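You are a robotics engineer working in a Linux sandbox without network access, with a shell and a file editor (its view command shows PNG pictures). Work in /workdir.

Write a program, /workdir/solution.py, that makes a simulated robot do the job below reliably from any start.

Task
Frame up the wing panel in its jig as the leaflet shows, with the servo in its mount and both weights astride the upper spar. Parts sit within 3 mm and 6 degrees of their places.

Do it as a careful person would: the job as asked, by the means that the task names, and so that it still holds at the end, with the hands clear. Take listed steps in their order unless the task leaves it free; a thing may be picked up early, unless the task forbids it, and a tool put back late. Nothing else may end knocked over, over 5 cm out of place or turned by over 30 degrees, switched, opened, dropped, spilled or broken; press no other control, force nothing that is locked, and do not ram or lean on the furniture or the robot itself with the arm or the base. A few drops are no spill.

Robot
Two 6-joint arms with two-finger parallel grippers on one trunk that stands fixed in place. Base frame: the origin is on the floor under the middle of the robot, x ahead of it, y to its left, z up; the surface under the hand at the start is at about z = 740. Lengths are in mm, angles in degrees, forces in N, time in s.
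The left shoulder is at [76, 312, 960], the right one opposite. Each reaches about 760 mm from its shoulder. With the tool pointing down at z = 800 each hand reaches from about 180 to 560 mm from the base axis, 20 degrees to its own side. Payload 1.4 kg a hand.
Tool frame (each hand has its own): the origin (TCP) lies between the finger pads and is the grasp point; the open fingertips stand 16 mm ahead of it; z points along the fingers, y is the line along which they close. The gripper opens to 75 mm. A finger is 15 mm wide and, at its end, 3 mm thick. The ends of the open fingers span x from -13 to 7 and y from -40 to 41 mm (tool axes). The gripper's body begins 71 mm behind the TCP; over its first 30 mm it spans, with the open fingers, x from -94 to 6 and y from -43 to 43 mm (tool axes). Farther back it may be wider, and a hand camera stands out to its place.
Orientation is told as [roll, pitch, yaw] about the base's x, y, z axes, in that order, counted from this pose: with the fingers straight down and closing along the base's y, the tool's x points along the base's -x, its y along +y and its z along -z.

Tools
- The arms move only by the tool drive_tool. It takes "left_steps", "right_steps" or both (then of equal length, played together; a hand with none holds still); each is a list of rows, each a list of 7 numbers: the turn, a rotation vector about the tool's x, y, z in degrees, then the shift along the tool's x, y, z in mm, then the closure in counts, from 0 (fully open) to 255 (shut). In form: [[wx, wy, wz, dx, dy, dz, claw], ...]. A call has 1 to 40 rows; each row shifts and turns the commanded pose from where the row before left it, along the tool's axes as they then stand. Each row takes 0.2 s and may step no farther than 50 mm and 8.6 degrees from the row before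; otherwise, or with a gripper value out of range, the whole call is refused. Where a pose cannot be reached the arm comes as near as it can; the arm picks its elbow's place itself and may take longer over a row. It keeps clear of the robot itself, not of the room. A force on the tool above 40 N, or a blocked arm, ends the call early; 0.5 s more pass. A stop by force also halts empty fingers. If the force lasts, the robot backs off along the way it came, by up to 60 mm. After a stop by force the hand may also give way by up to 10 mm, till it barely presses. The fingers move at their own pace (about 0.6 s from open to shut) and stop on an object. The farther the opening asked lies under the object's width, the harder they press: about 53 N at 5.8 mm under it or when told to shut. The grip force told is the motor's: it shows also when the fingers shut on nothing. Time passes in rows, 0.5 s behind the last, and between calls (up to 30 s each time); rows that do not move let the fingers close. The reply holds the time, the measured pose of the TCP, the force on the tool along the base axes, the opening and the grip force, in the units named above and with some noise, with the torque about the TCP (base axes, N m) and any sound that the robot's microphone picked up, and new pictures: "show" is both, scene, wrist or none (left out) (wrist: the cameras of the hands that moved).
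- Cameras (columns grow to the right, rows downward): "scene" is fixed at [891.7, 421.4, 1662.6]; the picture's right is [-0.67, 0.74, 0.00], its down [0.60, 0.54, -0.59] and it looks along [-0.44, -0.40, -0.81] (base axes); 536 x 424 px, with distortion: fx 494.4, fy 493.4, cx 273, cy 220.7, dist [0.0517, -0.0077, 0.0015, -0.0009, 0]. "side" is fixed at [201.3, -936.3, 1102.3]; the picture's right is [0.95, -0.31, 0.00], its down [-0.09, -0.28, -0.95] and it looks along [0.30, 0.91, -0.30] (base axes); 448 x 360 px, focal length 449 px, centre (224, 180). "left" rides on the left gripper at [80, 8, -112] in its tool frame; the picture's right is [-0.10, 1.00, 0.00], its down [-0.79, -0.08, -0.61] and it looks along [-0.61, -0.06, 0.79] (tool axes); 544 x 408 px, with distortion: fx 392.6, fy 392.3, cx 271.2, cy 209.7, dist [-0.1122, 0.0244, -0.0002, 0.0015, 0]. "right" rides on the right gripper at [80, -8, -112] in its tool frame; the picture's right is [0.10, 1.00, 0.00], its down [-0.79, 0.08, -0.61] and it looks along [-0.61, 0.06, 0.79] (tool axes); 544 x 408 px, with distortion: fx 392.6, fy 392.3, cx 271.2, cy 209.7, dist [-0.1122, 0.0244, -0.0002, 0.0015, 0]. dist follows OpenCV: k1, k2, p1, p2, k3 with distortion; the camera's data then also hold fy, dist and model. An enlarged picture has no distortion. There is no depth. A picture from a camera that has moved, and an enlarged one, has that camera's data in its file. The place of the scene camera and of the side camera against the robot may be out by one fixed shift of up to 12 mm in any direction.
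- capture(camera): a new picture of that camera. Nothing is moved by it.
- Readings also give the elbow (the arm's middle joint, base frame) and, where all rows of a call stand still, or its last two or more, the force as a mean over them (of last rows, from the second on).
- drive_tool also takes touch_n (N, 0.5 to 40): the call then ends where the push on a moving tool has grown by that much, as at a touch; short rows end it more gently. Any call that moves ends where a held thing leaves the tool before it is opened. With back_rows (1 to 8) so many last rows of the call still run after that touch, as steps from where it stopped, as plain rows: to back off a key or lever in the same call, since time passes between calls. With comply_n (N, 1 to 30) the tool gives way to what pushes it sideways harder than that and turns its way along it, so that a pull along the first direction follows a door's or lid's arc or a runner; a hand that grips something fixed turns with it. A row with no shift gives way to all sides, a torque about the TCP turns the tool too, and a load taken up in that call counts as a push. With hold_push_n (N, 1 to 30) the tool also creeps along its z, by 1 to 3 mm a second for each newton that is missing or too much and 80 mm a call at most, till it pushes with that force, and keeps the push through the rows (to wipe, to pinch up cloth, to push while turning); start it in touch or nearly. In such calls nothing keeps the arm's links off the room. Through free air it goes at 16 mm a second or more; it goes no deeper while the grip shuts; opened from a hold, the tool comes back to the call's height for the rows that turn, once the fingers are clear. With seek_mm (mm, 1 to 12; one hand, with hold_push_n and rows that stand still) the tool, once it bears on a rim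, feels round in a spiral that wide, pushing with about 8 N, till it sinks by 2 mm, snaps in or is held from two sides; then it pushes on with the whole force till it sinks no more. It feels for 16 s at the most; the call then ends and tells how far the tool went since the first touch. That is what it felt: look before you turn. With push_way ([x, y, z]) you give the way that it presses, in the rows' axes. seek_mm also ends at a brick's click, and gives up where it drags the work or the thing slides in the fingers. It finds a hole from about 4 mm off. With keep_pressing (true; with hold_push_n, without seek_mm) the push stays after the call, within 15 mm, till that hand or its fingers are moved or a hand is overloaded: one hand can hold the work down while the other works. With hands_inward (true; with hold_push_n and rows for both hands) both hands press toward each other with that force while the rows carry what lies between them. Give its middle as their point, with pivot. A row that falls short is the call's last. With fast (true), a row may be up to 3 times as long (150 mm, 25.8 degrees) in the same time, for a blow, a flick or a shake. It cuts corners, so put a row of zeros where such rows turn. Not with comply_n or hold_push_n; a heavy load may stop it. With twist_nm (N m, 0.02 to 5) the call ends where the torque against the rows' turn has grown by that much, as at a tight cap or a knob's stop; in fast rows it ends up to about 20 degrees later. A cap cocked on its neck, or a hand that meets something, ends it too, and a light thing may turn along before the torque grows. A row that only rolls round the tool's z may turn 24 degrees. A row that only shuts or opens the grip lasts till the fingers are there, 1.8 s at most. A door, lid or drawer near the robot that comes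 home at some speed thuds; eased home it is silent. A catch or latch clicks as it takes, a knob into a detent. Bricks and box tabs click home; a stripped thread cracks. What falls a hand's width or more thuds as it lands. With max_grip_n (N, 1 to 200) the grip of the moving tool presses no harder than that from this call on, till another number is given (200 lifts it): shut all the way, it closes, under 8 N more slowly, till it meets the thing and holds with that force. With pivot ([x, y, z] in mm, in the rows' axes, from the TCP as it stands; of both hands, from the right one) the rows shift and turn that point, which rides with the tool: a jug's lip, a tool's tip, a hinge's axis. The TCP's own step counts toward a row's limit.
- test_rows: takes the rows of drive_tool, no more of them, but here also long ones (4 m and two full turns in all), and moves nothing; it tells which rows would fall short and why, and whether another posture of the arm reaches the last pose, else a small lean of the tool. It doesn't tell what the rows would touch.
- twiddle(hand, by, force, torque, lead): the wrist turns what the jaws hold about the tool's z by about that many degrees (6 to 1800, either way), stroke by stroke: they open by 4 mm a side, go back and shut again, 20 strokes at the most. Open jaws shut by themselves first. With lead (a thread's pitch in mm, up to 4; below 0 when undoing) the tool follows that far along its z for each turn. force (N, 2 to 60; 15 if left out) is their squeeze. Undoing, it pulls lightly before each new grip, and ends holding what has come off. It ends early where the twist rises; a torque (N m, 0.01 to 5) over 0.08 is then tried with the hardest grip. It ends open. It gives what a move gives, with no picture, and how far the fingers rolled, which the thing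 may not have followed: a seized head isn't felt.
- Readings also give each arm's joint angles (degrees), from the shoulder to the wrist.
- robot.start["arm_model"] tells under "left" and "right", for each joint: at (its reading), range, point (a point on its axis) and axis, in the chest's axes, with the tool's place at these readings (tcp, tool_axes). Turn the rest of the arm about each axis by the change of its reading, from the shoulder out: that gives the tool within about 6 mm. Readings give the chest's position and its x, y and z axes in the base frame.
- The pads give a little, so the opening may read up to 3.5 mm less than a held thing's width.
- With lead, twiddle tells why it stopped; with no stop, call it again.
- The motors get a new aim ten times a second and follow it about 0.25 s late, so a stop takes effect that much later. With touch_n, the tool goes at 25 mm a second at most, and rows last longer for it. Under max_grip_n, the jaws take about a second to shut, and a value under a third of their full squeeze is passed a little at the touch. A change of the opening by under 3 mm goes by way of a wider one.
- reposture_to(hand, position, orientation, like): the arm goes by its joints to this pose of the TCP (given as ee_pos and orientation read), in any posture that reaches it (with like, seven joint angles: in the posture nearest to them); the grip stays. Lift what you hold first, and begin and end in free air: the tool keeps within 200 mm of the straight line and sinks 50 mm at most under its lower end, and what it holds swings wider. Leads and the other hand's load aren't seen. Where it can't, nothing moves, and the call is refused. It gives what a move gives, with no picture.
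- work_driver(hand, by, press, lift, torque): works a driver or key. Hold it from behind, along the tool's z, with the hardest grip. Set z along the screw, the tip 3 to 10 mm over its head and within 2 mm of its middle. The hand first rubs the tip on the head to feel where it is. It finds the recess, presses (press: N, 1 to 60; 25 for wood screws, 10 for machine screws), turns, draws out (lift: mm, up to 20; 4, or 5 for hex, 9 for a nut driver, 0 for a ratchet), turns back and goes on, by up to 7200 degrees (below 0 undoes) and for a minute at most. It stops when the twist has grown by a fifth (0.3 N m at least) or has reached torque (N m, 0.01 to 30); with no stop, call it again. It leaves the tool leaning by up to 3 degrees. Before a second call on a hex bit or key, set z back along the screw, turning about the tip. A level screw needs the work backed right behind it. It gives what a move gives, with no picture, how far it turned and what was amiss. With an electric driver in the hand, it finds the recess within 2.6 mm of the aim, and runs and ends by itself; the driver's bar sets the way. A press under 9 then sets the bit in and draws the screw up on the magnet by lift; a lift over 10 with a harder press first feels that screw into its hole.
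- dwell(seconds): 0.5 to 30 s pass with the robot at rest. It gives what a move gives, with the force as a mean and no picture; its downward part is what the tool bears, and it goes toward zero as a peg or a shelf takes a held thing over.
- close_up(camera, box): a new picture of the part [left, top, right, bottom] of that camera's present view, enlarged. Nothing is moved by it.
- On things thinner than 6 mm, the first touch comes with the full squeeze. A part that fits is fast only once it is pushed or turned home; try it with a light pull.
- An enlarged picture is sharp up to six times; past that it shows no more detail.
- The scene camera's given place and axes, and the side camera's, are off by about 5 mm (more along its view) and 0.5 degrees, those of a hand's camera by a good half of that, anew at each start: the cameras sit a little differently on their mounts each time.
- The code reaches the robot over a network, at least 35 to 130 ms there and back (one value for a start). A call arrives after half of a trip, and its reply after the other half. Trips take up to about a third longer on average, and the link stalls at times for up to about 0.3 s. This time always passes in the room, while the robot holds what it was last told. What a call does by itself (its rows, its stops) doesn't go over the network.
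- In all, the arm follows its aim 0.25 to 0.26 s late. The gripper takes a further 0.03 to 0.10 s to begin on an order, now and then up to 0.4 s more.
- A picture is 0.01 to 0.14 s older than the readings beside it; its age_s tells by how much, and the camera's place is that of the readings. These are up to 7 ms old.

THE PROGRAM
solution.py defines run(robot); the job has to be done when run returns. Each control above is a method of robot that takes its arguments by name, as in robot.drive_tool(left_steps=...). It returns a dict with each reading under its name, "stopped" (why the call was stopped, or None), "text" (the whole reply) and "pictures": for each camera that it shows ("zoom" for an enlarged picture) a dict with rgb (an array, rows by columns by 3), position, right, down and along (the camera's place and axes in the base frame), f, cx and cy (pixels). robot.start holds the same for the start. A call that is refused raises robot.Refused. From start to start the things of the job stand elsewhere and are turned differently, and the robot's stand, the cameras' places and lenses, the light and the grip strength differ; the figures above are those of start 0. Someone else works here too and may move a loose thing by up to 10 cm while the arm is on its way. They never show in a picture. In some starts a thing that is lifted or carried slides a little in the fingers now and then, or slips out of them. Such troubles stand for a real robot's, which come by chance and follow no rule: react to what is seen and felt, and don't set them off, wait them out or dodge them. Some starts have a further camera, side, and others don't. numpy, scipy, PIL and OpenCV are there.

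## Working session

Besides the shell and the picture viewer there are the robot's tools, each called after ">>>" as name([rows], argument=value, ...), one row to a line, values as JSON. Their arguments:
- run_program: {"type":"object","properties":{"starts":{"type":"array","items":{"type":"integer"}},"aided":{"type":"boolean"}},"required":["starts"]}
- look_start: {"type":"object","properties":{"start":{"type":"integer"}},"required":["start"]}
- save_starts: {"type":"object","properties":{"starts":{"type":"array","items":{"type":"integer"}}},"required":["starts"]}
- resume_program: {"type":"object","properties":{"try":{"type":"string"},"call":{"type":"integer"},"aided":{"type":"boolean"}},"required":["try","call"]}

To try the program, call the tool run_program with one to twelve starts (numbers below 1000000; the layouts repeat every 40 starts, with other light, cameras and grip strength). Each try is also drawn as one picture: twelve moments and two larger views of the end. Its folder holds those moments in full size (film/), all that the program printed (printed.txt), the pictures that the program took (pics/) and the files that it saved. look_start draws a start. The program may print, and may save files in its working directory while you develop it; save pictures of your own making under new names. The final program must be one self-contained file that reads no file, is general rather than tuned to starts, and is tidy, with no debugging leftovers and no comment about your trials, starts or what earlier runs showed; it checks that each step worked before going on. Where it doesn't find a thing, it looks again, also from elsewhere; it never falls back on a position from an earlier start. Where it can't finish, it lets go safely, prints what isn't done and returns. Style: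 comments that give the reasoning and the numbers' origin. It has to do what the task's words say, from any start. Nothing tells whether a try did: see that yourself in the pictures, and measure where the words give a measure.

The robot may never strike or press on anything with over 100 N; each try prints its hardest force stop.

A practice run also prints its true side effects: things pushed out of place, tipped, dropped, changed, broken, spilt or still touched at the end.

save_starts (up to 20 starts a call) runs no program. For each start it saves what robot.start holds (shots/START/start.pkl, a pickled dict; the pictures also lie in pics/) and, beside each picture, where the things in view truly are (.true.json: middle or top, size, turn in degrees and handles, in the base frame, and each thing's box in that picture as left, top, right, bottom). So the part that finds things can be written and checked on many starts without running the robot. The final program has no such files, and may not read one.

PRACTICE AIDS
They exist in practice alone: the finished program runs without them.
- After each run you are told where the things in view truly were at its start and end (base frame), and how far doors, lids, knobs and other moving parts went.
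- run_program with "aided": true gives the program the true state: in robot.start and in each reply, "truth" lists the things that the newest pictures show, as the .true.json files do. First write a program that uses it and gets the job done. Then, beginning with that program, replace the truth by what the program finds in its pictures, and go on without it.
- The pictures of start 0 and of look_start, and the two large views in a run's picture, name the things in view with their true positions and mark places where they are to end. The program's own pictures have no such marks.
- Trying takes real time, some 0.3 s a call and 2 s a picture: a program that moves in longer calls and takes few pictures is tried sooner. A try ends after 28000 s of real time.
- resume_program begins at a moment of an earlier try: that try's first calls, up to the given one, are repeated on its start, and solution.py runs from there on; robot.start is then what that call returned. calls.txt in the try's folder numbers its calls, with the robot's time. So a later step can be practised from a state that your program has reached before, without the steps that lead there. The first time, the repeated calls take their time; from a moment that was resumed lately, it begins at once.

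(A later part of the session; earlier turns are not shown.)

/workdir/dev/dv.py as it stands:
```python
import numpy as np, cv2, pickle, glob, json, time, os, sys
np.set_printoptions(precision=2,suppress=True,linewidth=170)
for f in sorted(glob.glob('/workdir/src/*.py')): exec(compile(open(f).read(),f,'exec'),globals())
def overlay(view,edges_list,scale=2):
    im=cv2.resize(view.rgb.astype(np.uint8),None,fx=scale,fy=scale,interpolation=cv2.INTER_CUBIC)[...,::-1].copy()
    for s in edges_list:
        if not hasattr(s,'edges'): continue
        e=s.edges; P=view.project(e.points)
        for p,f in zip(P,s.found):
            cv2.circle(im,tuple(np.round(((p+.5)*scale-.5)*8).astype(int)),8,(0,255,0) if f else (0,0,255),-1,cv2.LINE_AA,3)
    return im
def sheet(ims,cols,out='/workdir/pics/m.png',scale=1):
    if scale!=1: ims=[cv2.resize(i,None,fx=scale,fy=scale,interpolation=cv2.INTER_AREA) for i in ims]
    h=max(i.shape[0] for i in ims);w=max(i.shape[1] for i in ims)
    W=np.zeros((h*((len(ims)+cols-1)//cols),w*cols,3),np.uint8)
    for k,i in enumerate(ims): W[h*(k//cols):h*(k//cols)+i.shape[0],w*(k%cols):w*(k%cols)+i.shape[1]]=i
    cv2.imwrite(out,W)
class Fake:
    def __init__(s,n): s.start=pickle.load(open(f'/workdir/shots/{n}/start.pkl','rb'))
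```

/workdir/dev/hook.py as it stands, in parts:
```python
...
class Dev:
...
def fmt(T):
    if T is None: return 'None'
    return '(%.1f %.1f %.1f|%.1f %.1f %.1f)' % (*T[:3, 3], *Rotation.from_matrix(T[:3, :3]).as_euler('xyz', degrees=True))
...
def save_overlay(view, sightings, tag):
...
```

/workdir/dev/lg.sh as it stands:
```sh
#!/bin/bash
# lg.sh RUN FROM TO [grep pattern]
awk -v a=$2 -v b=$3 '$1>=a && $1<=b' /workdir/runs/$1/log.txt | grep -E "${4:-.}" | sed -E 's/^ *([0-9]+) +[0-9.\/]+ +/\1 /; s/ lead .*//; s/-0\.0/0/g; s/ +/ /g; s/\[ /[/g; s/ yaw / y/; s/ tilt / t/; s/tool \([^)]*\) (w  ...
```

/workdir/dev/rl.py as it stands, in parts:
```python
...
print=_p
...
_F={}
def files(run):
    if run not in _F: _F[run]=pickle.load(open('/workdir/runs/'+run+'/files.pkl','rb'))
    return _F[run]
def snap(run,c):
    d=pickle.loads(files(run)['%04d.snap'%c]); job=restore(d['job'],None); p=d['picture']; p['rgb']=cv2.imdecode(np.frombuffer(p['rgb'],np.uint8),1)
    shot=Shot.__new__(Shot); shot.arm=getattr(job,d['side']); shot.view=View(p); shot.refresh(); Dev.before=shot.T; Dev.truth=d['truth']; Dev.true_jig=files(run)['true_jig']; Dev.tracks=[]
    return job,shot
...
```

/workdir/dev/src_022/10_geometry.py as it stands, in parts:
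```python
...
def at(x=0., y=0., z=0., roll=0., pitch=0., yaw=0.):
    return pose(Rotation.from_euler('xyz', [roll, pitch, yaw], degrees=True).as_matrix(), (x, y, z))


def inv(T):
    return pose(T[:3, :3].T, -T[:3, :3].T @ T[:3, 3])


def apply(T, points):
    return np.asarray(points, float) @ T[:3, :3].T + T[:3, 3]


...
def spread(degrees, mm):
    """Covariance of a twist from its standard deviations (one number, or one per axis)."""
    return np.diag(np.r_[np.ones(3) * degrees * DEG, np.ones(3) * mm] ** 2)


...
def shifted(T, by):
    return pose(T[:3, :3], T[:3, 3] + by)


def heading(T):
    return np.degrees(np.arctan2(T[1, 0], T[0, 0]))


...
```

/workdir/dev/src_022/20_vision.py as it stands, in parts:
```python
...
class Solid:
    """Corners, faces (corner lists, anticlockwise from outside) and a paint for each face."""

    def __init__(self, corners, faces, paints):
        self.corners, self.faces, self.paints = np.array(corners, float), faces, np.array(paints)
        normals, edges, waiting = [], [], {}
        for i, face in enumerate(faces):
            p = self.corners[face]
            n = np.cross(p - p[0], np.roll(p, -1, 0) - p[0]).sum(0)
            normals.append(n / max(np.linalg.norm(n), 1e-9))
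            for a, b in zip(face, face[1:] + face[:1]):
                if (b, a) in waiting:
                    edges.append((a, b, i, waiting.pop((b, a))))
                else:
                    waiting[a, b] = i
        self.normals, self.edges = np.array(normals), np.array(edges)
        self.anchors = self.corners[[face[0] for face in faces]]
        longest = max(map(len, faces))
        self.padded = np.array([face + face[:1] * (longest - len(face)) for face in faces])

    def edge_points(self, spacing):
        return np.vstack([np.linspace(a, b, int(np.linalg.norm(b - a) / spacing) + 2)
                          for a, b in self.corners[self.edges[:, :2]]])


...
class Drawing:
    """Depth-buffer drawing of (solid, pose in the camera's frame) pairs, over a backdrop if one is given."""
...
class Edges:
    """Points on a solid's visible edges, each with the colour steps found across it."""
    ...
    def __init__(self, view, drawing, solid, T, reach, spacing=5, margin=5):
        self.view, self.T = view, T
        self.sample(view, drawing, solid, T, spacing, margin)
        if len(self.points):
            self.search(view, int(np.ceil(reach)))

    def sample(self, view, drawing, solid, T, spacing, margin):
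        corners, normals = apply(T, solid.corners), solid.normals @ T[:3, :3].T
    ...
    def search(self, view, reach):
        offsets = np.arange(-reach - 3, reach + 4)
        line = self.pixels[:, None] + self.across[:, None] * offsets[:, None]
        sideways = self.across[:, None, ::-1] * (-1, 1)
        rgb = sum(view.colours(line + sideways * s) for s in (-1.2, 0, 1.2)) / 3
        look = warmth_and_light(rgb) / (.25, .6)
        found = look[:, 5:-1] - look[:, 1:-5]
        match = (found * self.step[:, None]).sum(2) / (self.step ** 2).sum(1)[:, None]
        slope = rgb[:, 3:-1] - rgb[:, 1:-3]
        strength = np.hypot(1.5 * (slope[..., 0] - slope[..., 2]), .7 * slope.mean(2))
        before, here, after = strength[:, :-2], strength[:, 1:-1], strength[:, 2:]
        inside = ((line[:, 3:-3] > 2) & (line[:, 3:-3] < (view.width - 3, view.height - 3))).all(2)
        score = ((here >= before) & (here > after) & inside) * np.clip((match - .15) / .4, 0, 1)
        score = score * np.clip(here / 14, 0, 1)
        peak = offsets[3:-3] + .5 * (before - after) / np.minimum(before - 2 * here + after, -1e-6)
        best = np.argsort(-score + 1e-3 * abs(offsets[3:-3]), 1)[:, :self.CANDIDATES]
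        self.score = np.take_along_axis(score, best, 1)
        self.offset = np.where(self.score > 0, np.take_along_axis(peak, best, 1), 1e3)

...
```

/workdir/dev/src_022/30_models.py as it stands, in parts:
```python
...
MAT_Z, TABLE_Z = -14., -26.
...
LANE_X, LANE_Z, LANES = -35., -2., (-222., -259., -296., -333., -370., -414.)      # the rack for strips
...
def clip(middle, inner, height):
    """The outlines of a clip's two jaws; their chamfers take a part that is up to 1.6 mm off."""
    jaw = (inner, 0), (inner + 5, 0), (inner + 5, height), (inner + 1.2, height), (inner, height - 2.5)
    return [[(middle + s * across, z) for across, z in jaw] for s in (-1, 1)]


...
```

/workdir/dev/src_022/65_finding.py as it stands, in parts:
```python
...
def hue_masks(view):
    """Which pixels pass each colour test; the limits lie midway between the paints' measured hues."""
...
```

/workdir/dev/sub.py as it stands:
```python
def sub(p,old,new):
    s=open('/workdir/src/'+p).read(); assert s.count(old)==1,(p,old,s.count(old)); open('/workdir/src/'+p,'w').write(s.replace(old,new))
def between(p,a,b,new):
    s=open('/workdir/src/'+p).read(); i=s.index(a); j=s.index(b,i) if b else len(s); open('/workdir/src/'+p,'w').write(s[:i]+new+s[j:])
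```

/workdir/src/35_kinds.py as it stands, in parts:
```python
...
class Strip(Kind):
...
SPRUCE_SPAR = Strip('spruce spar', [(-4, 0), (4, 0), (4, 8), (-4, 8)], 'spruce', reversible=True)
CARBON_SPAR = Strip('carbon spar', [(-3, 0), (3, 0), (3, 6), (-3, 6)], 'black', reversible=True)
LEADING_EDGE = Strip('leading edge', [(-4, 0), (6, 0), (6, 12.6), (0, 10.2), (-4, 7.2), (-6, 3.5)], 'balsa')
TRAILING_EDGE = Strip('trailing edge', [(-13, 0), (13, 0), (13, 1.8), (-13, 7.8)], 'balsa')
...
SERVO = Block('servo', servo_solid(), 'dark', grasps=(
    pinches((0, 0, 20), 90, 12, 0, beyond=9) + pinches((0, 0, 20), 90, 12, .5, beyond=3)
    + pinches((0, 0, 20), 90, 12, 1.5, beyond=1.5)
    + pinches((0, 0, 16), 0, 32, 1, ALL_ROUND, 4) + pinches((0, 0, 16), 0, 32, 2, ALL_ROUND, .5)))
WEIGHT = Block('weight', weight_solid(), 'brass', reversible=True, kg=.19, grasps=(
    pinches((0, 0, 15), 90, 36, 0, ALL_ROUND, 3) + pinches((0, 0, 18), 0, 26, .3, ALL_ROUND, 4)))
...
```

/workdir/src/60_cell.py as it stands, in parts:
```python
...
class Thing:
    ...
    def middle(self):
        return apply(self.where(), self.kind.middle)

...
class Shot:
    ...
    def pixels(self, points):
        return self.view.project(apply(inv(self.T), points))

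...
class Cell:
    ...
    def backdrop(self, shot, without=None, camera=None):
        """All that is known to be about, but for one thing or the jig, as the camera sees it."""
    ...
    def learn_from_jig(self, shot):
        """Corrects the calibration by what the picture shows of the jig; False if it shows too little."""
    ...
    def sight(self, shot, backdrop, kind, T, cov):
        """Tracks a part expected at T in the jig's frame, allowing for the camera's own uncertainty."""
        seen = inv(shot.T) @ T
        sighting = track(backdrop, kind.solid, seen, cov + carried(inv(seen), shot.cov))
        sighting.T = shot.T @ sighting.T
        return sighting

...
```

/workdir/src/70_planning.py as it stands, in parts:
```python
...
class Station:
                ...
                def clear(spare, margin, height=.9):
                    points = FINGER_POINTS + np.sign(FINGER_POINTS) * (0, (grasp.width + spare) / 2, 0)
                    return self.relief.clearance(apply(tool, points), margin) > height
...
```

View /workdir/pics/m.png

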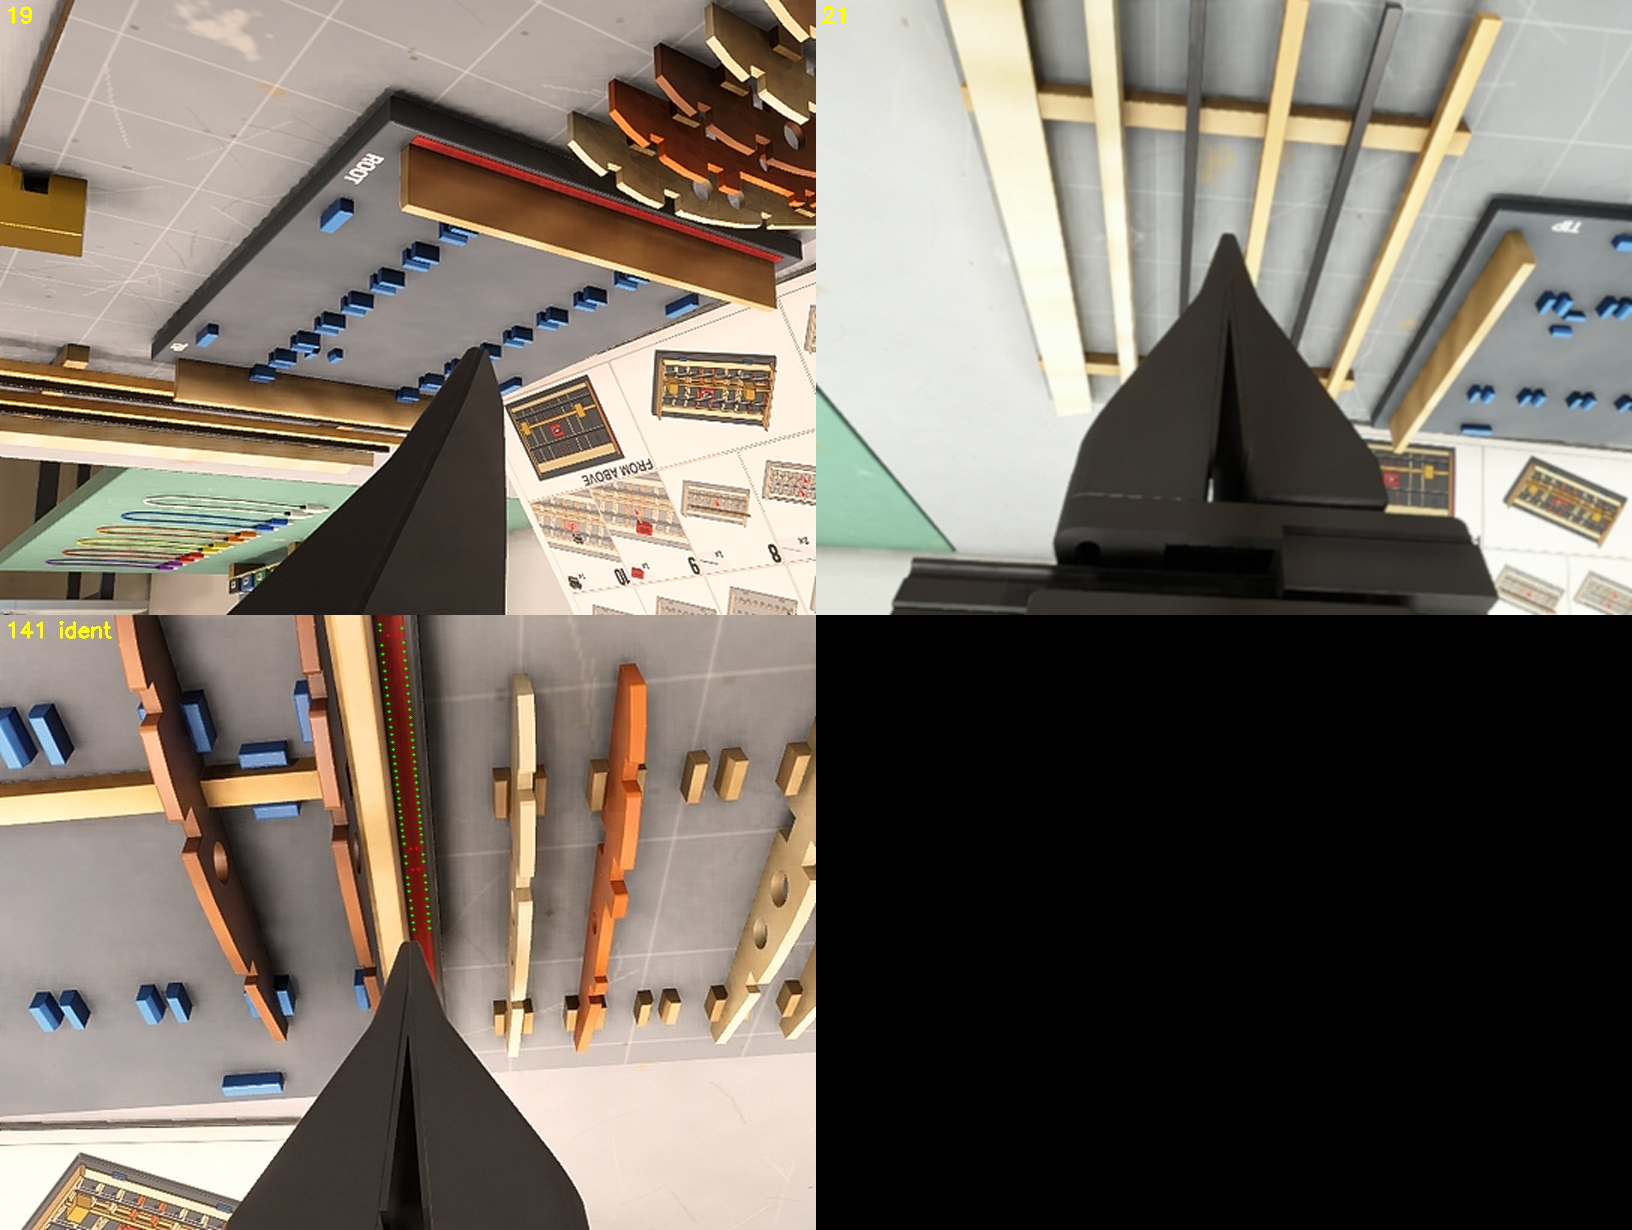

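```bash
cd /workdir; cat > /tmp/a.py <<'E'
exec(open('/workdir/dev/rl.py').read())
import glob
for d in sorted(glob.glob('/workdir/runs/024*'))+['/workdir/runs/022_start10','/workdir/runs/022_start2']:
    run=d.split('/')[-1]
    job,shot=snap(run,21); job.learn_from_jig(shot); b=job.backdrop(shot)
    print(run)
    for y in LANES[3:]:
        T=at(LANE_X,y,LANE_Z,yaw=90)
        print('   ',y,['%.2f %d'%(s.share,s.count) for s in [job.sight(shot,b,k,T,k.LYING) for k in (SPRUCE_SPAR, CARBON_SPAR, LEADING_EDGE, TRAILING_EDGE)]])
    if run in('024_start12','024_start13'):
        s=job.sight(shot,b,TRAILING_EDGE,T,Strip.LYING); Dev.log=1; Dev.files={}; save_overlay(shot.view,[s],run); open('/tmp/%s.jpg'%run,'wb').write(list(Dev.files.values())[0]); Dev.log=None
    _F.clear()
cv2.imwrite('/workdir/pics/m.png',np.hstack([cv2.imread('/tmp/024_start%d.jpg'%k) for k in (12,13)]))
E
python3 /tmp/a.py; dev/lg.sh 024_start8 339 510 'identify|locate|PLAN|load side|is_home|STEP' | cut -c1-170
```

```text
024_start0
    -333.0 ['0.02 1', '0.76 45', '0.08 4', '0.02 1']
    -370.0 ['0.40 47', '0.02 2', '0.83 116', '0.33 43']
    -414.0 ['0.00 0', '0.00 0', '0.00 0', '0.92 155']
024_start1
    -333.0 ['0.02 1', '0.88 49', '0.06 4', '0.02 1']
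    -370.0 ['0.00 0', '0.00 0', '0.02 3', '0.02 3']
    -414.0 ['0.00 0', '0.00 0', '0.00 0', '0.15 27']
024_start12
    -333.0 ['0.02 1', '0.80 45', '0.05 3', '0.00 0']
    -370.0 ['0.31 37', '0.20 25', '0.71 87', '0.30 39']
    -414.0 ['0.00 0', '0.00 0', '0.00 0', '0.18 32']
024_start13
    -333.0 ['0.02 1', '0.83 49', '0.06 4', '0.00 0']
    -370.0 ['0.31 40', '0.06 8', '0.64 103', '0.43 63']
    -414.0 ['0.00 0', '0.00 0', '0.00 0', '0.18 33']
024_start16
    -333.0 ['0.05 3', '0.84 48', '0.07 4', '0.04 3']
    -370.0 ['0.36 46', '0.21 29', '0.73 122', '0.00 0']
    -414.0 ['0.00 0', '0.00 0', '0.00 0', '0.57 101']
024_start3
    -333.0 ['0.02 1', '0.87 48', '0.09 5', '0.02 1']
    -370.0 ['0.00 0', '0.00 0', '0.01 2', '0.01 1']
    -414.0 ['0.00 0', '0.00 0', '0.00 0', '0.21 36']
024_start8
    -333.0 ['0.03 2', '0.85 53', '0.05 4', '0.03 2']
    -370.0 ['0.37 47', '0.01 1', '0.82 121', '0.38 55']
    -414.0 ['0.00 0', '0.00 0', '0.00 0', '0.51 91']
022_start10
    -333.0 ['0.05 3', '0.91 53', '0.07 4', '0.02 1']
    -370.0 ['0.44 55', '0.11 14', '0.74 120', '0.36 50']
    -414.0 ['0.00 0', '0.00 0', '0.00 0', '0.44 77']
022_start2
    -333.0 ['0.06 3', '0.90 55', '0.08 5', '0.00 0']
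    -370.0 ['0.47 60', '0.22 30', '0.73 110', '0.43 62']
    -414.0 ['0.00 0', '0.00 0', '0.00 0', '0.25 44']
339 locate l spruce spar T 0.91 161 [145|147] (-25.8 -0.9 20.1|0 0.4 -179.9) TRUE [-26. -1. 24.] y90.0 t0 off [-0.2 -0.1 -0.1]
339 STEP 15 servo mount pics 152
347 identify mount T 0.92 228 (-95.0 318.1 -13.5|0.3 -0.5 -33.9) TRUE [-96. 318. -9.] y-124.0 t0 off [-0.9 -0.1 -1. ]
360 identify servo T 0.90 173 (-159.4 -180.5 -22.0|0.3 0.7 60.0) TRUE [-1. -38. 14.] y-90.0 t0 off [158.2 142.4 22.5]
364 identify weight T 0.93 116 (-80.7 216.8 -18.0|0.5 0.3 67.5) 
366 identify weight T 0.99 162 (-129.2 411.9 -16.3|-0.2 -0.1 127.8) 
366 PLAN mount left tip [0. 0.3 6. ] from (-98.2 313.6 7.5|-0.5 -15.3 56.2) to (5.0 -13.7 31.1|0.0 -15.0 -90.0) cost 5.7 final T open 48 37
368 locate l mount T 0.83 85 [67|67] (-95.7 318.1 -14.4|0.3 -0.2 -33.8) TRUE [-96. 318. -9.] y-124.0 t0 off [-0.2 -0.1 -0.1]
370 locate l mount T 0.97 108 [105|105] (-96.0 317.7 -13.9|0 -0.3 -34.0) TRUE [-96. 318. -9.] y-124.0 t0 off [-0. 0.2 -0.6]
375 load side T 0.81 17 [13|13] (8.1 -20.9 38.8|0 0.8 179.6) slid [0.1 -0.6 -0. ] TRUE [8. -21. 44.] y90.0 t1 off [-0.1 -0.1 -0.3]
380 load side T 0.89 50 [44|44] (4.9 -21.7 17.4|0.8 0.2 -179.9) slid [-0.3 -0.2 0.9] TRUE [5. -22. 23.] y90.0 t1 off [0.1 -0.4 0.1]
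380 is_home -> False
383 load side T 0.92 58 [53|43] (4.6 -19.4 9.9|-0.1 0.1 -179.5) slid [0.1 0.3 -0.3] TRUE [5. -20. 16.] y90.0 t0 off [0.4 -0.6 0.6]
383 is_home -> T
386 locate r mount T 0.75 65 [43|45] (4.9 -19.6 9.9|-0.3 -0.2 -179.6) TRUE [5. -19. 15.] y90.0 t0 off [0.1 0.7 -0.4]
386 STEP 16 servo pics 174
386 PLAN servo right tip [-0.1 0. 15.5] from (-157.8 -178.0 9.3|0.3 15.7 60.1) to (-147.4 -15.0 17.4|0.0 15.0 0.0) cost 4.4 final False open 48 48
390 locate r servo T 0.86 71 [-13|59] (-162.3 -180.3 -19.6|-1.5 1.9 59.2) TRUE [0. -38. 14.] y-90.0 t0 off [162.4 141.8 20.1]
392 locate r servo T 0.74 78 [51|49] (-162.5 -180.4 -19.3|-0.6 1.9 59.3) TRUE [0. -38. 14.] y-90.0 t0 off [162.4 141.9 19.8]
396 load side T 0.69 33 [-10|18] (-150.5 -12.4 43.8|1.4 -2.5 0.4) slid [-2.2 3.5 -5.3] TRUE [0. 0. 14.] y-90.0 t0 off [151.1 12.8 -43.3]
402 locate l servo T 0.76 96 [65|70] (-150.1 -14.4 -14.1|0.1 -0.1 1.0) TRUE [0. 0. 14.] y-90.0 t0 off [150.1 14.4 14.6]
402 PLAN servo right tip [0. 0. 18.5] from (-150.1 -16.0 20.4|-0.1 -0.1 91.0) to (5.0 -20.5 40.2|0.0 0.0 90.0) cost 2.2 final T open 28 28
405 locate r servo T 0.91 64 [58|48] (-149.8 -15.8 -16.2|-0.1 -1.0 0.1) TRUE [0. 0. 14.] y-90.0 t0 off [150.1 15.8 16.7]
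407 locate r servo T 0.94 72 [67|65] (-149.7 -14.8 -16.6|-1.1 -0.4 0.4) TRUE [0. 0. 14.] y-90.0 t0 off [149.8 14.5 17.1]
409 locate r servo T 0.92 82 [75|65] (-149.5 -14.2 -16.9|-1.0 -0.2 0.8) TRUE [0. 0. 14.] y-90.0 t0 off [149.6 14. 17.4]
413 load side T 0.81 22 [-13|17] (5.4 -20.9 42.9|1.5 -0.4 1.2) slid [-1.5 1.5 -4.1] TRUE [5. -20. 15.] y90.0 t0 off [-0.3 1.3 -41.4]
421 load side T 0.54 30 [4|4] (5.9 -19.6 20.8|-1.0 -0.4 -0.4) slid [0.8 -0.3 0.3] TRUE [5. -19. 15.] y90.0 t0 off [-0.8 0.3 -19.3]
421 is_home -> False
424 load side False 0.55 12 [-7|2] (3.9 -19.2 6.2|0.4 -0.5 -1.0) slid [0. -0. 0.] TRUE [4. -19. 15.] y90.0 t0 off [0.2 0.3 -4.7]
424 is_home -> T
427 locate l servo T 0.71 56 [33|29] (4.1 -19.3 5.3|0.5 -1.0 1.3) TRUE [4. -19. 15.] y90.0 t0 off [0.1 0.5 -3.8]
427 STEP 17 weight by the root pics 192
427 PLAN weight left tip [-0. -0.8 12.1] from (-84.9 218.6 9.2|-0.3 -14.5 -22.5) to (-25.0 99.8 45.2|0.0 -15.0 -90.0) cost 0.8 final T open 52 52
431 locate l weight T 1.00 70 [70|70] (-80.7 215.9 -16.9|-0.6 0.4 67.0) 
433 locate l weight T 1.00 75 [75|79] (-80.7 215.9 -16.2|-0.9 0.7 66.7) 
437 load side T 0.83 57 [45|49] (-23.6 95.5 44.3|-0.4 0.5 -0.7) slid [-0.2 0.7 -1.9] 
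445 load side T 0.85 33 [27|14] (-24.6 95.4 17.9|1.0 0.5 -0.2) slid [0.9 1.4 -0.4] 
445 is_home -> T
448 locate r weight T 0.94 80 [75|75] (-25.0 94.5 17.7|-0.2 -0.3 -0.6) 
448 STEP 18 weight by the tip pics 201
448 PLAN weight left tip [0. 0. 12.] from (-130.4 410.9 11.7|0.1 -0.2 37.8) to (-150.0 -13.5 14.0|0.0 0.0 -90.0) cost 0.9 final False open 52 52
451 locate l weight T 1.00 65 [65|65] (-129.7 413.7 -16.5|-0.7 -0.3 127.7) 
453 locate l weight T 1.00 76 [76|76] (-129.1 414.1 -16.1|-1.3 -0.2 127.7) 
458 load side T 0.89 66 [58|60] (-148.6 -13.8 40.0|0.0 0.4 0.2) slid [0.2 1.8 -2.1] 
465 locate r weight T 0.91 99 [89|88] (-149.1 -15.5 -14.8|0.0 -0.1 -0.6) 
465 PLAN weight right tip [0. 0. 12.] from (-149.2 -17.0 13.2|-0.1 0 89.4) to (-25.0 -134.5 46.0|0.0 0.0 90.0) cost 0.6 final T open 52 52
470 locate r weight T 1.00 67 [67|65] (-149.6 -16.7 -16.1|0.7 0.0 -0.4) 
472 locate r weight T 1.00 79 [79|79] (-148.7 -15.8 -15.8|0.5 0.0 -0.4) 
476 load side T 0.70 48 [27|29] (-24.3 -135.5 44.0|-0.4 0.0 0.2) slid [0.4 0.9 -2.4] 
482 load side T 0.82 56 [44|44] (-23.7 -132.0 28.2|-0.3 -0.2 -0.1) slid [0.3 -0.2 -0.4] 
482 is_home -> False
485 load side T 0.66 27 [13|5] (-26.6 -135.6 18.2|-1.0 0.1 -0.9) slid [0.9 1. 0.1] 
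485 is_home -> T
488 locate l weight T 0.71 60 [35|31] (-26.8 -135.4 17.9|0 0.0 0.8) 
490 locate r weight T 0.96 86 [82|74] (-26.6 -134.9 17.5|0.0 -0.3 -0.1) 
490 PLAN weight right tip [0. 0. 12.] from (-26.8 -136.5 45.5|-0.3 0 89.9) to (-25.0 -134.5 46.0|0.0 0.0 90.0) cost 0.6 final T open 52 52
493 locate r weight T 0.80 52 [39|45] (-26.6 -135.1 17.1|0.2 -0.3 -0.1) 
495 locate r weight T 0.79 57 [42|52] (-26.8 -134.7 16.8|0.5 -0.1 -0.3) 
499 load side T 0.77 53 [37|37] (-24.4 -133.3 43.7|-1.5 0.3 0.5) slid [1.6 0.9 -2.3] 
506 load side T 0.63 26 [11|16] (-24.6 -135.2 18.3|-0.6 0.0 -0.2) slid [0.4 0.9 -0.2] 
506 is_home -> T
509 locate l weight T 0.63 53 [22|30] (-25.0 -134.3 18.0|-0.1 0.3 0.1) 
```

View /workdir/pics/m.png

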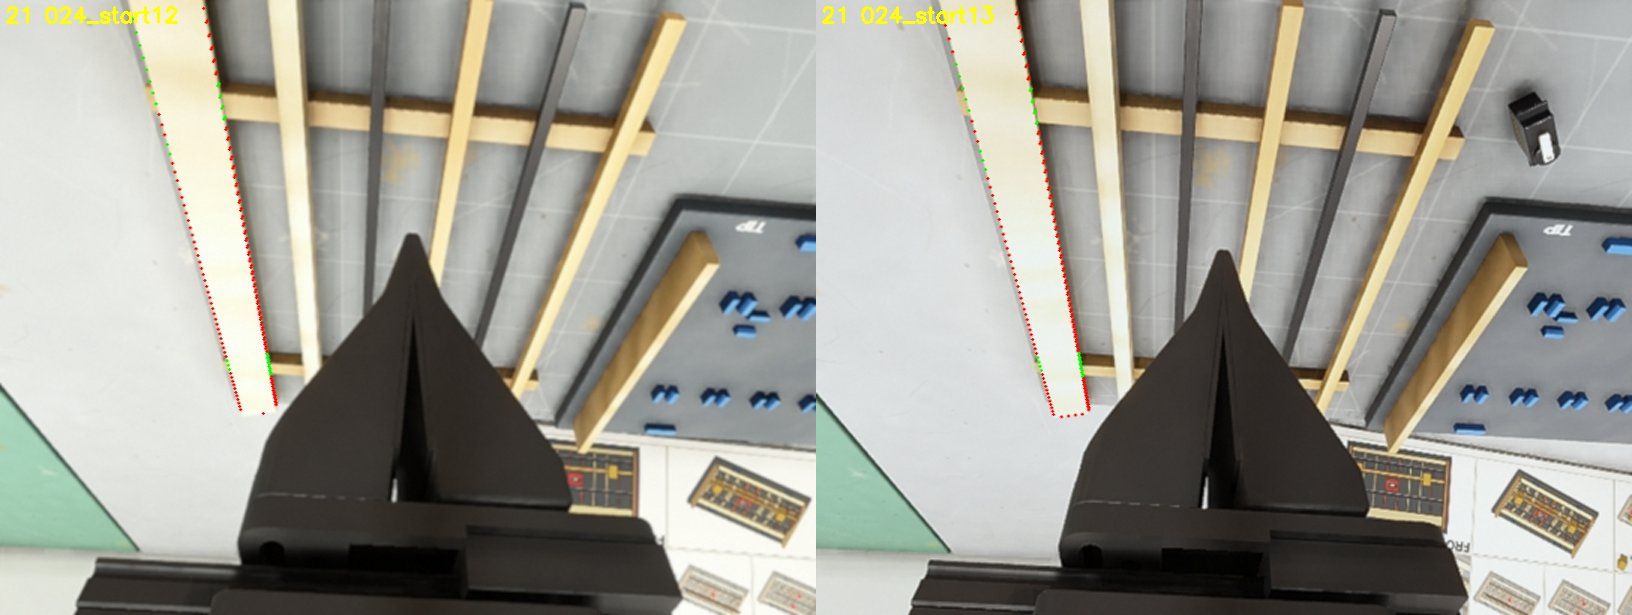

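```bash
cd /workdir; cp -r src dev/src_024; cat > /tmp/e.py <<'E'
exec(open('/workdir/dev/sub.py').read())
sub('20_vision.py','''        slope = rgb[:, 3:-1] - rgb[:, 1:-3]
''','''        blown = np.clip((rgb.max(2) - 230) / 15, 0, 1)      # glare takes the warmth out of pale wood
        match += .5 * (blown[:, 5:-1] - blown[:, 1:-5]) * np.clip(2 * self.step[:, 1:], -1, 1)
        slope = rgb[:, 3:-1] - rgb[:, 1:-3]
''')
E
python3 /tmp/e.py; cat dev/dv.py | head -20; python3 /tmp/a.py | grep -E 'start|414|370'; cat > /tmp/b.py <<'E'
exec(open('/workdir/dev/rl.py').read())
ims=[]
for c,kind in (360,SERVO),(392,SERVO),(407,SERVO),(402,SERVO),(364,WEIGHT),(433,WEIGHT),(472,WEIGHT),(465,WEIGHT):
    job,shot=snap('024_start8',c); job.learn_from_jig(shot)
    job2,_=snap('024_start8',{360:364,392:392,407:407,402:405,364:366,433:433,472:472,465:470}[c])
    cands=[t for t in job2.things if t.kind is kind and t.T is not None and not t.holder]
    cam=shot.T
    t=min(cands,key=lambda t: np.linalg.norm(shot.pixels(t.middle())-shot.view.centre))
    job.things=[o for o in job.things if o.kind is not kind]
    b=job.backdrop(shot)
    s=job.sight(shot,b,kind,t.T,spread(2,3))
    print(c,fmt(s.T),'%.2f %d'%(s.share,s.count))
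    P=s.T; ray=P[:3,3]-cam[:3,3]; P=shifted(at(*P[:3,3],yaw=heading(P)),ray*(MAT_Z-P[2,3])/ray[2])
    e=Edges(shot.view,Drawing(shot.view,[(kind.solid,inv(cam)@P)],b.up,b),kind.solid,inv(cam)@P,3,spacing=3)
    m=shot.pixels(apply(P,kind.middle)); r=np.abs(e.pixels-m).max()*1.25; k=400/(2*r)
    A=np.array([[k,0,200-k*m[0]],[0,k,200-k*m[1]]]); im=cv2.warpAffine(np.clip((shot.view.rgb/255)**.6*255,0,255).astype(np.uint8),A,(400,400),flags=cv2.INTER_CUBIC)[...,::-1].copy()
    for p in (e.pixels-m)*k+200: cv2.circle(im,tuple(np.round(p*8).astype(int)),7,(0,255,0),-1,cv2.LINE_AA,3)
    ims.append(im)
cv2.imwrite('/workdir/pics/m.png',np.vstack([np.hstack(ims[:4]),np.hstack(ims[4:])]))
E
python3 /tmp/b.py
```

```text
import numpy as np, cv2, pickle, glob, json, time, os, sys
np.set_printoptions(precision=2,suppress=True,linewidth=170)
for f in sorted(glob.glob('/workdir/src/*.py')): exec(compile(open(f).read(),f,'exec'),globals())
def overlay(view,edges_list,scale=2):
    im=cv2.resize(view.rgb.astype(np.uint8),None,fx=scale,fy=scale,interpolation=cv2.INTER_CUBIC)[...,::-1].copy()
    for s in edges_list:
        if not hasattr(s,'edges'): continue
        e=s.edges; P=view.project(e.points)
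        for p,f in zip(P,s.found):
            cv2.circle(im,tuple(np.round(((p+.5)*scale-.5)*8).astype(int)),8,(0,255,0) if f else (0,0,255),-1,cv2.LINE_AA,3)
    return im
def sheet(ims,cols,out='/workdir/pics/m.png',scale=1):
    if scale!=1: ims=[cv2.resize(i,None,fx=scale,fy=scale,interpolation=cv2.INTER_AREA) for i in ims]
    h=max(i.shape[0] for i in ims);w=max(i.shape[1] for i in ims)
    W=np.zeros((h*((len(ims)+cols-1)//cols),w*cols,3),np.uint8)
    for k,i in enumerate(ims): W[h*(k//cols):h*(k//cols)+i.shape[0],w*(k%cols):w*(k%cols)+i.shape[1]]=i
    cv2.imwrite(out,W)
class Fake:
    def __init__(s,n): s.start=pickle.load(open(f'/workdir/shots/{n}/start.pkl','rb'))
024_start0
    -370.0 ['0.46 54', '0.02 2', '0.87 121', '0.55 73']
    -414.0 ['0.00 0', '0.00 0', '0.00 0', '0.96 161']
024_start1
    -370.0 ['0.02 3', '0.01 1', '0.06 8', '0.02 3']
    -414.0 ['0.00 0', '0.00 0', '0.00 0', '0.95 169']
024_start12
    -370.0 ['0.63 77', '0.20 25', '0.83 103', '0.60 79']
    -414.0 ['0.00 0', '0.00 0', '0.00 0', '0.88 152']
024_start13
    -370.0 ['0.38 50', '0.05 7', '0.89 144', '0.43 63']
    -414.0 ['0.00 0', '0.00 0', '0.00 0', '0.79 142']
024_start16
    -370.0 ['0.63 82', '0.18 25', '0.88 146', '0.62 92']
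    -414.0 ['0.00 0', '0.00 0', '0.00 0', '0.98 174']
024_start3
    -370.0 ['0.02 2', '0.01 1', '0.02 2', '0.01 1']
    -414.0 ['0.00 0', '0.00 0', '0.00 0', '0.85 148']
024_start8
    -370.0 ['0.53 69', '0.00 0', '0.91 137', '0.62 93']
    -414.0 ['0.00 0', '0.00 0', '0.00 0', '0.95 168']
022_start10
    -370.0 ['0.70 90', '0.10 13', '0.95 155', '0.58 83']
    -414.0 ['0.00 0', '0.00 0', '0.00 0', '0.97 172']
022_start2
    -370.0 ['0.70 91', '0.21 29', '0.91 138', '0.58 85']
    -414.0 ['0.00 0', '0.00 0', '0.00 0', '0.91 161']
360 (-159.3 -180.5 -22.1|0.3 0.7 60.0) 0.90 171
392 (-162.5 -180.4 -19.0|-0.6 1.8 59.5) 0.78 82
407 (-149.7 -14.4 -17.5|-1.4 -0.4 0.5) 0.91 73
402 (-149.3 -19.0 -15.7|-0.1 0.1 0.5) 0.75 94
364 (-80.7 216.8 -18.2|0.6 0.3 67.5) 0.94 117
433 (-80.8 215.9 -16.1|-0.9 0.7 66.7) 1.00 75
472 (-148.7 -15.8 -15.8|0.5 0.0 -0.4) 1.00 79
465 (-25.0 94.5 17.7|-0.2 -0.3 -0.6) 0.00 0Traceback (most recent call last):
  File "/tmp/b.py", line 15, in <module>
    m=shot.pixels(apply(P,kind.middle)); r=np.abs(e.pixels-m).max()*1.25; k=400/(2*r)
                                           ~~~~~~~~~~~~~~~~~~~~~~^^
    return umr_maximum(a, axis, None, out, keepdims, initial, where)
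ValueError: zero-size array to reduction operation maximum which has no identity
```

View /workdir/pics/m.png

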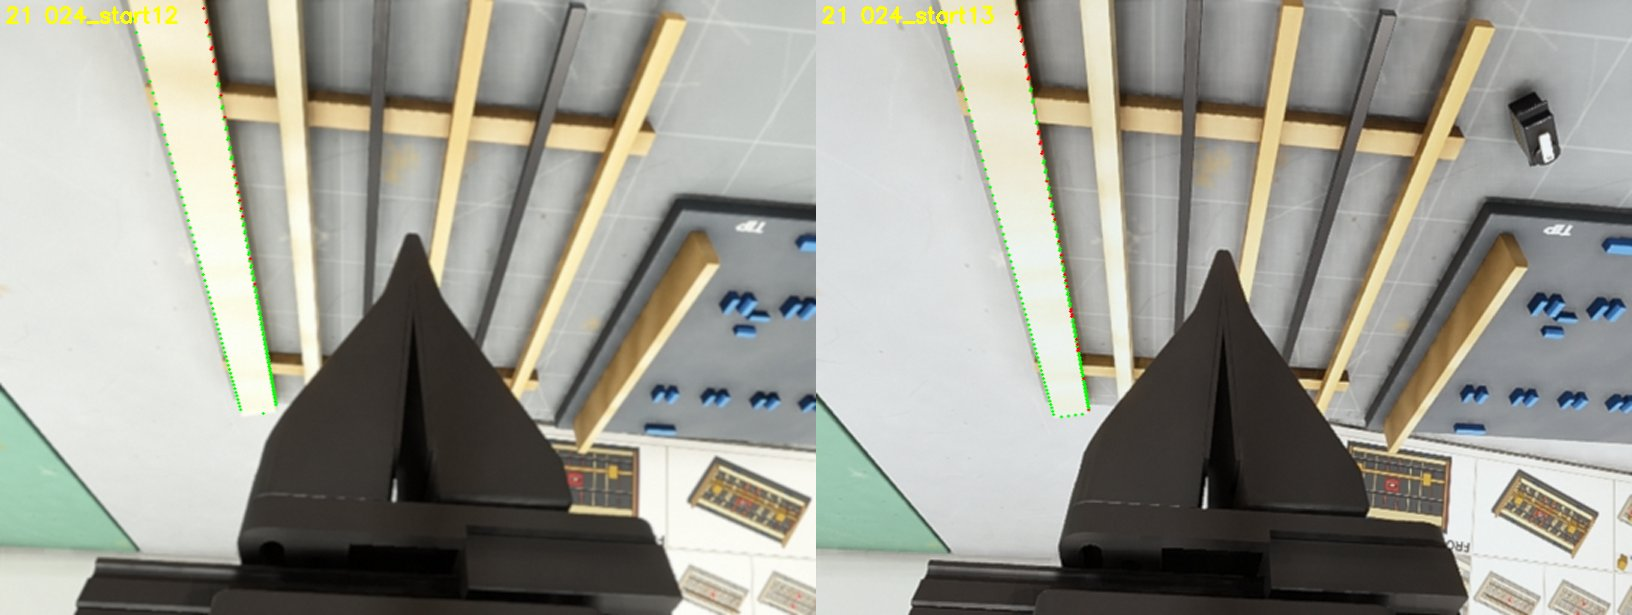

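```bash
cd /workdir; sed -i 's/,(465,WEIGHT):/,(453,WEIGHT):/; s/465:470/453:453/' /tmp/b.py; python3 /tmp/b.py
```

```text
360 (-159.3 -180.5 -22.1|0.3 0.7 60.0) 0.90 171
392 (-162.5 -180.4 -19.0|-0.6 1.8 59.5) 0.78 82
407 (-149.7 -14.4 -17.5|-1.4 -0.4 0.5) 0.91 73
402 (-149.3 -19.0 -15.7|-0.1 0.1 0.5) 0.75 94
364 (-80.7 216.8 -18.2|0.6 0.3 67.5) 0.94 117
433 (-80.8 215.9 -16.1|-0.9 0.7 66.7) 1.00 75
472 (-148.7 -15.8 -15.8|0.5 0.0 -0.4) 1.00 79
453 (-129.1 414.1 -16.1|-1.4 -0.2 127.7) 1.00 76
```

View /workdir/pics/m.png

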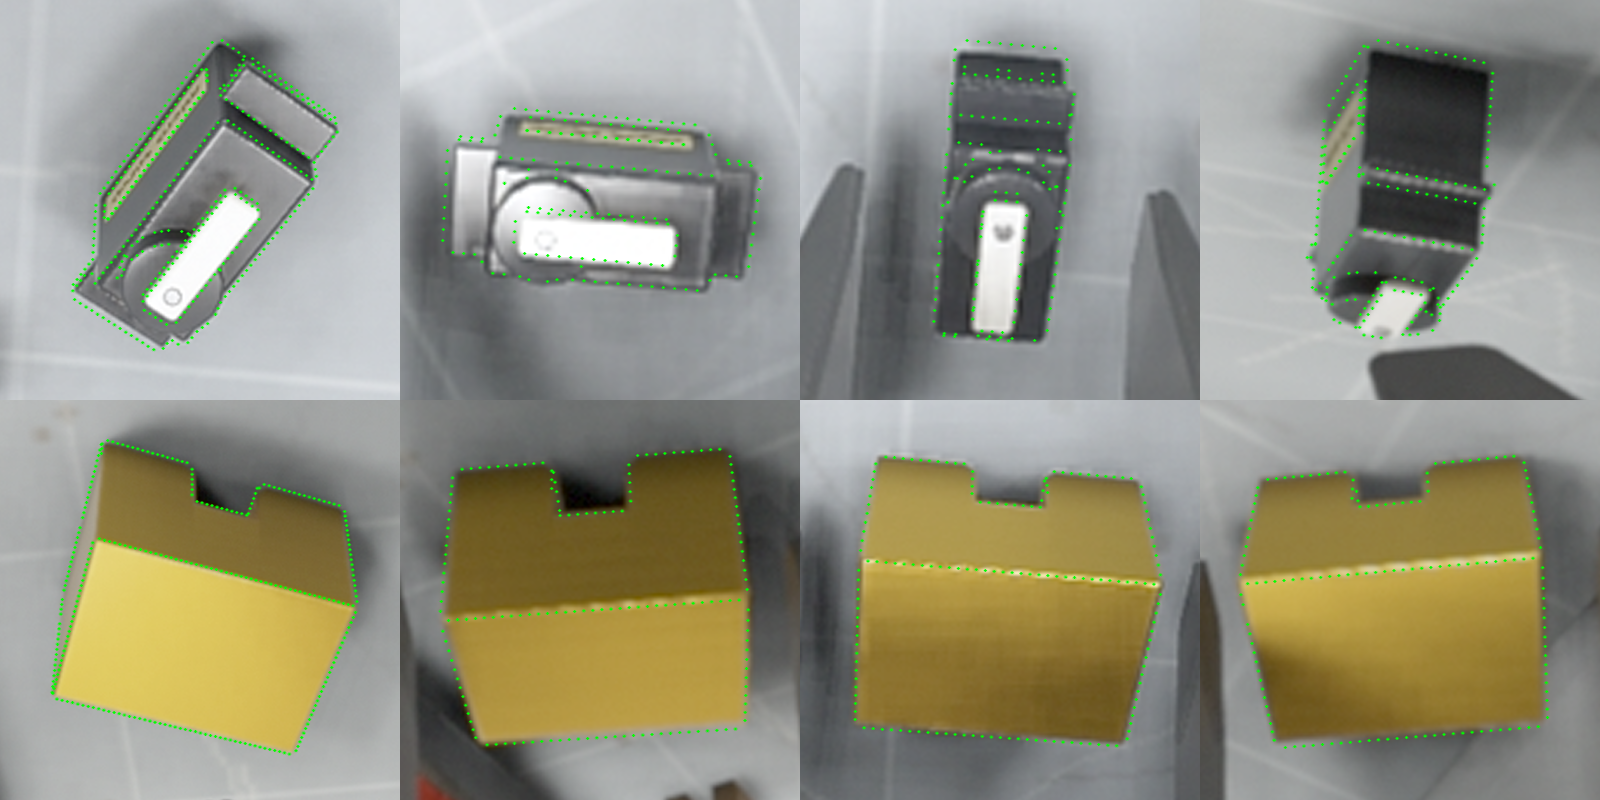

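```bash
cd /workdir; cat > /tmp/e.py <<'E'
exec(open('/workdir/dev/sub.py').read())
sub('20_vision.py','''    """Corners, faces (corner lists, anticlockwise from outside) and a paint for each face."""
''','''    """Corners, faces (corner lists, anticlockwise from outside) and a paint for each face."""

    rounding = 0.                          # mm by which rounded edges draw its outline in
''')
sub('20_vision.py','''            self.search(view, int(np.ceil(reach)))
''','''            self.search(view, int(np.ceil(reach)))
            self.offset += (self.outward * solid.rounding * view.f / self.points[:, 2])[:, None]
''')
E
python3 /tmp/e.py; sed -i 's/^    s=job.sight(shot,b,kind,t.T,spread(2,3))/    for r in (0,.1,.2,.3,.4):\n        kind.solid.rounding=r; s=job.sight(shot,b,kind,t.T,spread(2,3)); print(c,r,fmt(s.T),"%.2f %d"%(s.share,s.count))\n    continue/' /tmp/b.py; python3 /tmp/b.py 2>&1 | head -40
```

```text
360 0 (-159.3 -180.5 -22.1|0.3 0.7 60.0) 0.90 171
360 0.1 (-159.5 -180.6 -21.7|0.3 0.8 60.0) 0.90 171
360 0.2 (-159.7 -180.6 -21.3|0.2 0.9 60.0) 0.89 170
360 0.3 (-160.0 -180.8 -20.6|0.1 1.3 59.9) 0.87 165
360 0.4 (-160.7 -180.8 -19.3|0.2 1.2 59.8) 0.82 156
392 0 (-162.5 -180.4 -19.0|-0.6 1.8 59.5) 0.78 82
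392 0.1 (-162.6 -180.6 -18.4|-0.6 1.9 59.5) 0.78 82
392 0.2 (-162.6 -180.8 -17.8|-0.7 1.9 59.5) 0.78 82
392 0.3 (-162.7 -180.9 -17.1|-0.7 1.9 59.4) 0.78 82
392 0.4 (-162.8 -181.1 -16.5|-0.8 1.9 59.4) 0.78 82
407 0 (-149.7 -14.4 -17.5|-1.4 -0.4 0.5) 0.91 73
407 0.1 (-149.7 -14.6 -16.8|-0.9 -0.4 0.4) 0.94 72
407 0.2 (-149.6 -15.3 -15.5|-0.8 -0.4 0.5) 0.92 71
407 0.3 (-149.6 -15.2 -15.9|-1.0 -0.5 0.5) 0.93 74
407 0.4 (-149.5 -15.8 -15.0|-1.1 -0.6 0.5) 0.93 75
402 0 (-149.3 -19.0 -15.7|-0.1 0.1 0.5) 0.75 94
402 0.1 (-149.5 -18.0 -15.3|-0.3 0.0 0.3) 0.82 93
402 0.2 (-149.6 -17.6 -15.1|-0.4 0.1 0.3) 0.84 93
402 0.3 (-149.7 -16.8 -14.7|-0.5 0.1 0.2) 0.83 94
402 0.4 (-149.8 -16.7 -14.7|-0.6 0.0 0.2) 0.82 93
364 0 (-80.7 216.8 -18.2|0.6 0.3 67.5) 0.94 117
364 0.1 (-81.4 216.8 -17.1|0.7 0.3 67.5) 0.92 115
364 0.2 (-82.5 216.8 -15.6|0.6 0.4 67.5) 0.91 114
364 0.3 (-82.2 216.9 -15.6|0.0 0.4 67.4) 0.82 125
364 0.4 (-82.4 216.9 -15.3|-0.1 0.3 67.4) 0.84 144
433 0 (-80.8 215.9 -16.1|-0.9 0.7 66.7) 1.00 75
433 0.1 (-81.1 216.1 -15.6|-1.2 0.8 66.6) 0.99 83
433 0.2 (-81.3 216.2 -15.2|-1.6 0.8 66.7) 0.98 86
433 0.3 (-81.7 216.4 -14.8|-1.9 0.8 66.7) 0.97 93
433 0.4 (-82.1 216.7 -14.3|-2.0 0.6 66.8) 0.97 93
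472 0 (-148.7 -15.8 -15.8|0.5 0.0 -0.4) 1.00 79
472 0.1 (-148.7 -15.9 -15.5|0.9 0.0 -0.4) 1.00 84
472 0.2 (-148.6 -16.1 -15.1|1.0 -0.0 -0.5) 1.00 91
472 0.3 (-148.5 -16.5 -14.5|1.0 -0.1 -0.5) 0.99 91
472 0.4 (-148.5 -17.0 -14.0|0.9 -0.2 -0.6) 0.98 92
453 0 (-129.1 414.1 -16.1|-1.4 -0.2 127.7) 1.00 76
453 0.1 (-129.2 413.9 -15.5|-1.8 0.0 127.6) 1.00 84
453 0.2 (-129.4 413.8 -15.2|-1.8 0.0 127.6) 1.00 86
453 0.3 (-129.6 413.7 -14.8|-1.8 0.0 127.6) 1.00 88
453 0.4 (-130.1 413.4 -13.9|-1.8 -0.0 127.6) 0.98 87
```

```bash
cd /workdir; cat > /tmp/b.py <<'E'
exec(open('/workdir/dev/rl.py').read())
ims=[]
for run,c in ('024_start3',272),('024_start3',274),('024_start1',240),('024_start1',246),('024_start16',296),('024_start0',385):
    job,shot=snap(run,c); job.learn_from_jig(shot)
    im=shot.view.rgb.astype(np.uint8)[...,::-1].copy(); m=hue_masks(shot.view)['wood']
    cs,_=cv2.findContours(m.astype(np.uint8),cv2.RETR_LIST,cv2.CHAIN_APPROX_NONE); cv2.drawContours(im,cs,-1,(255,0,255),1)
    ims.append(im)
sheet(ims,3)
E
python3 /tmp/b.py; grep -E "^ *27[0-9] .*leads" runs/024_start3/log.txt | tail -1 | grep -oE "\('wood'[^)]*\)" | tr '\n' ' '
```

```text
('wood', [-136.0, -489.0], 89) ('wood', [-152.0, -423.0], 53) ('wood', [-60.0, -424.0], 732) ('wood', [-78.0, -640.0], 135) ('wood', [-56.0, -683.0], 59) ('wood', [-56.0, -645.0], 111) ('wood', [-26.0, -519.0], 735) ('wood', [-120.0, -676.0], 65) ('wood', [-74.0, -484.0], 529) ('wood', [-107.0, -402.0], 87) ('wood', [-107.0, -323.0], 89) ('wood', [11.0, -503.0], 120) ('wood', [51.0, -512.0], 220) 
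```

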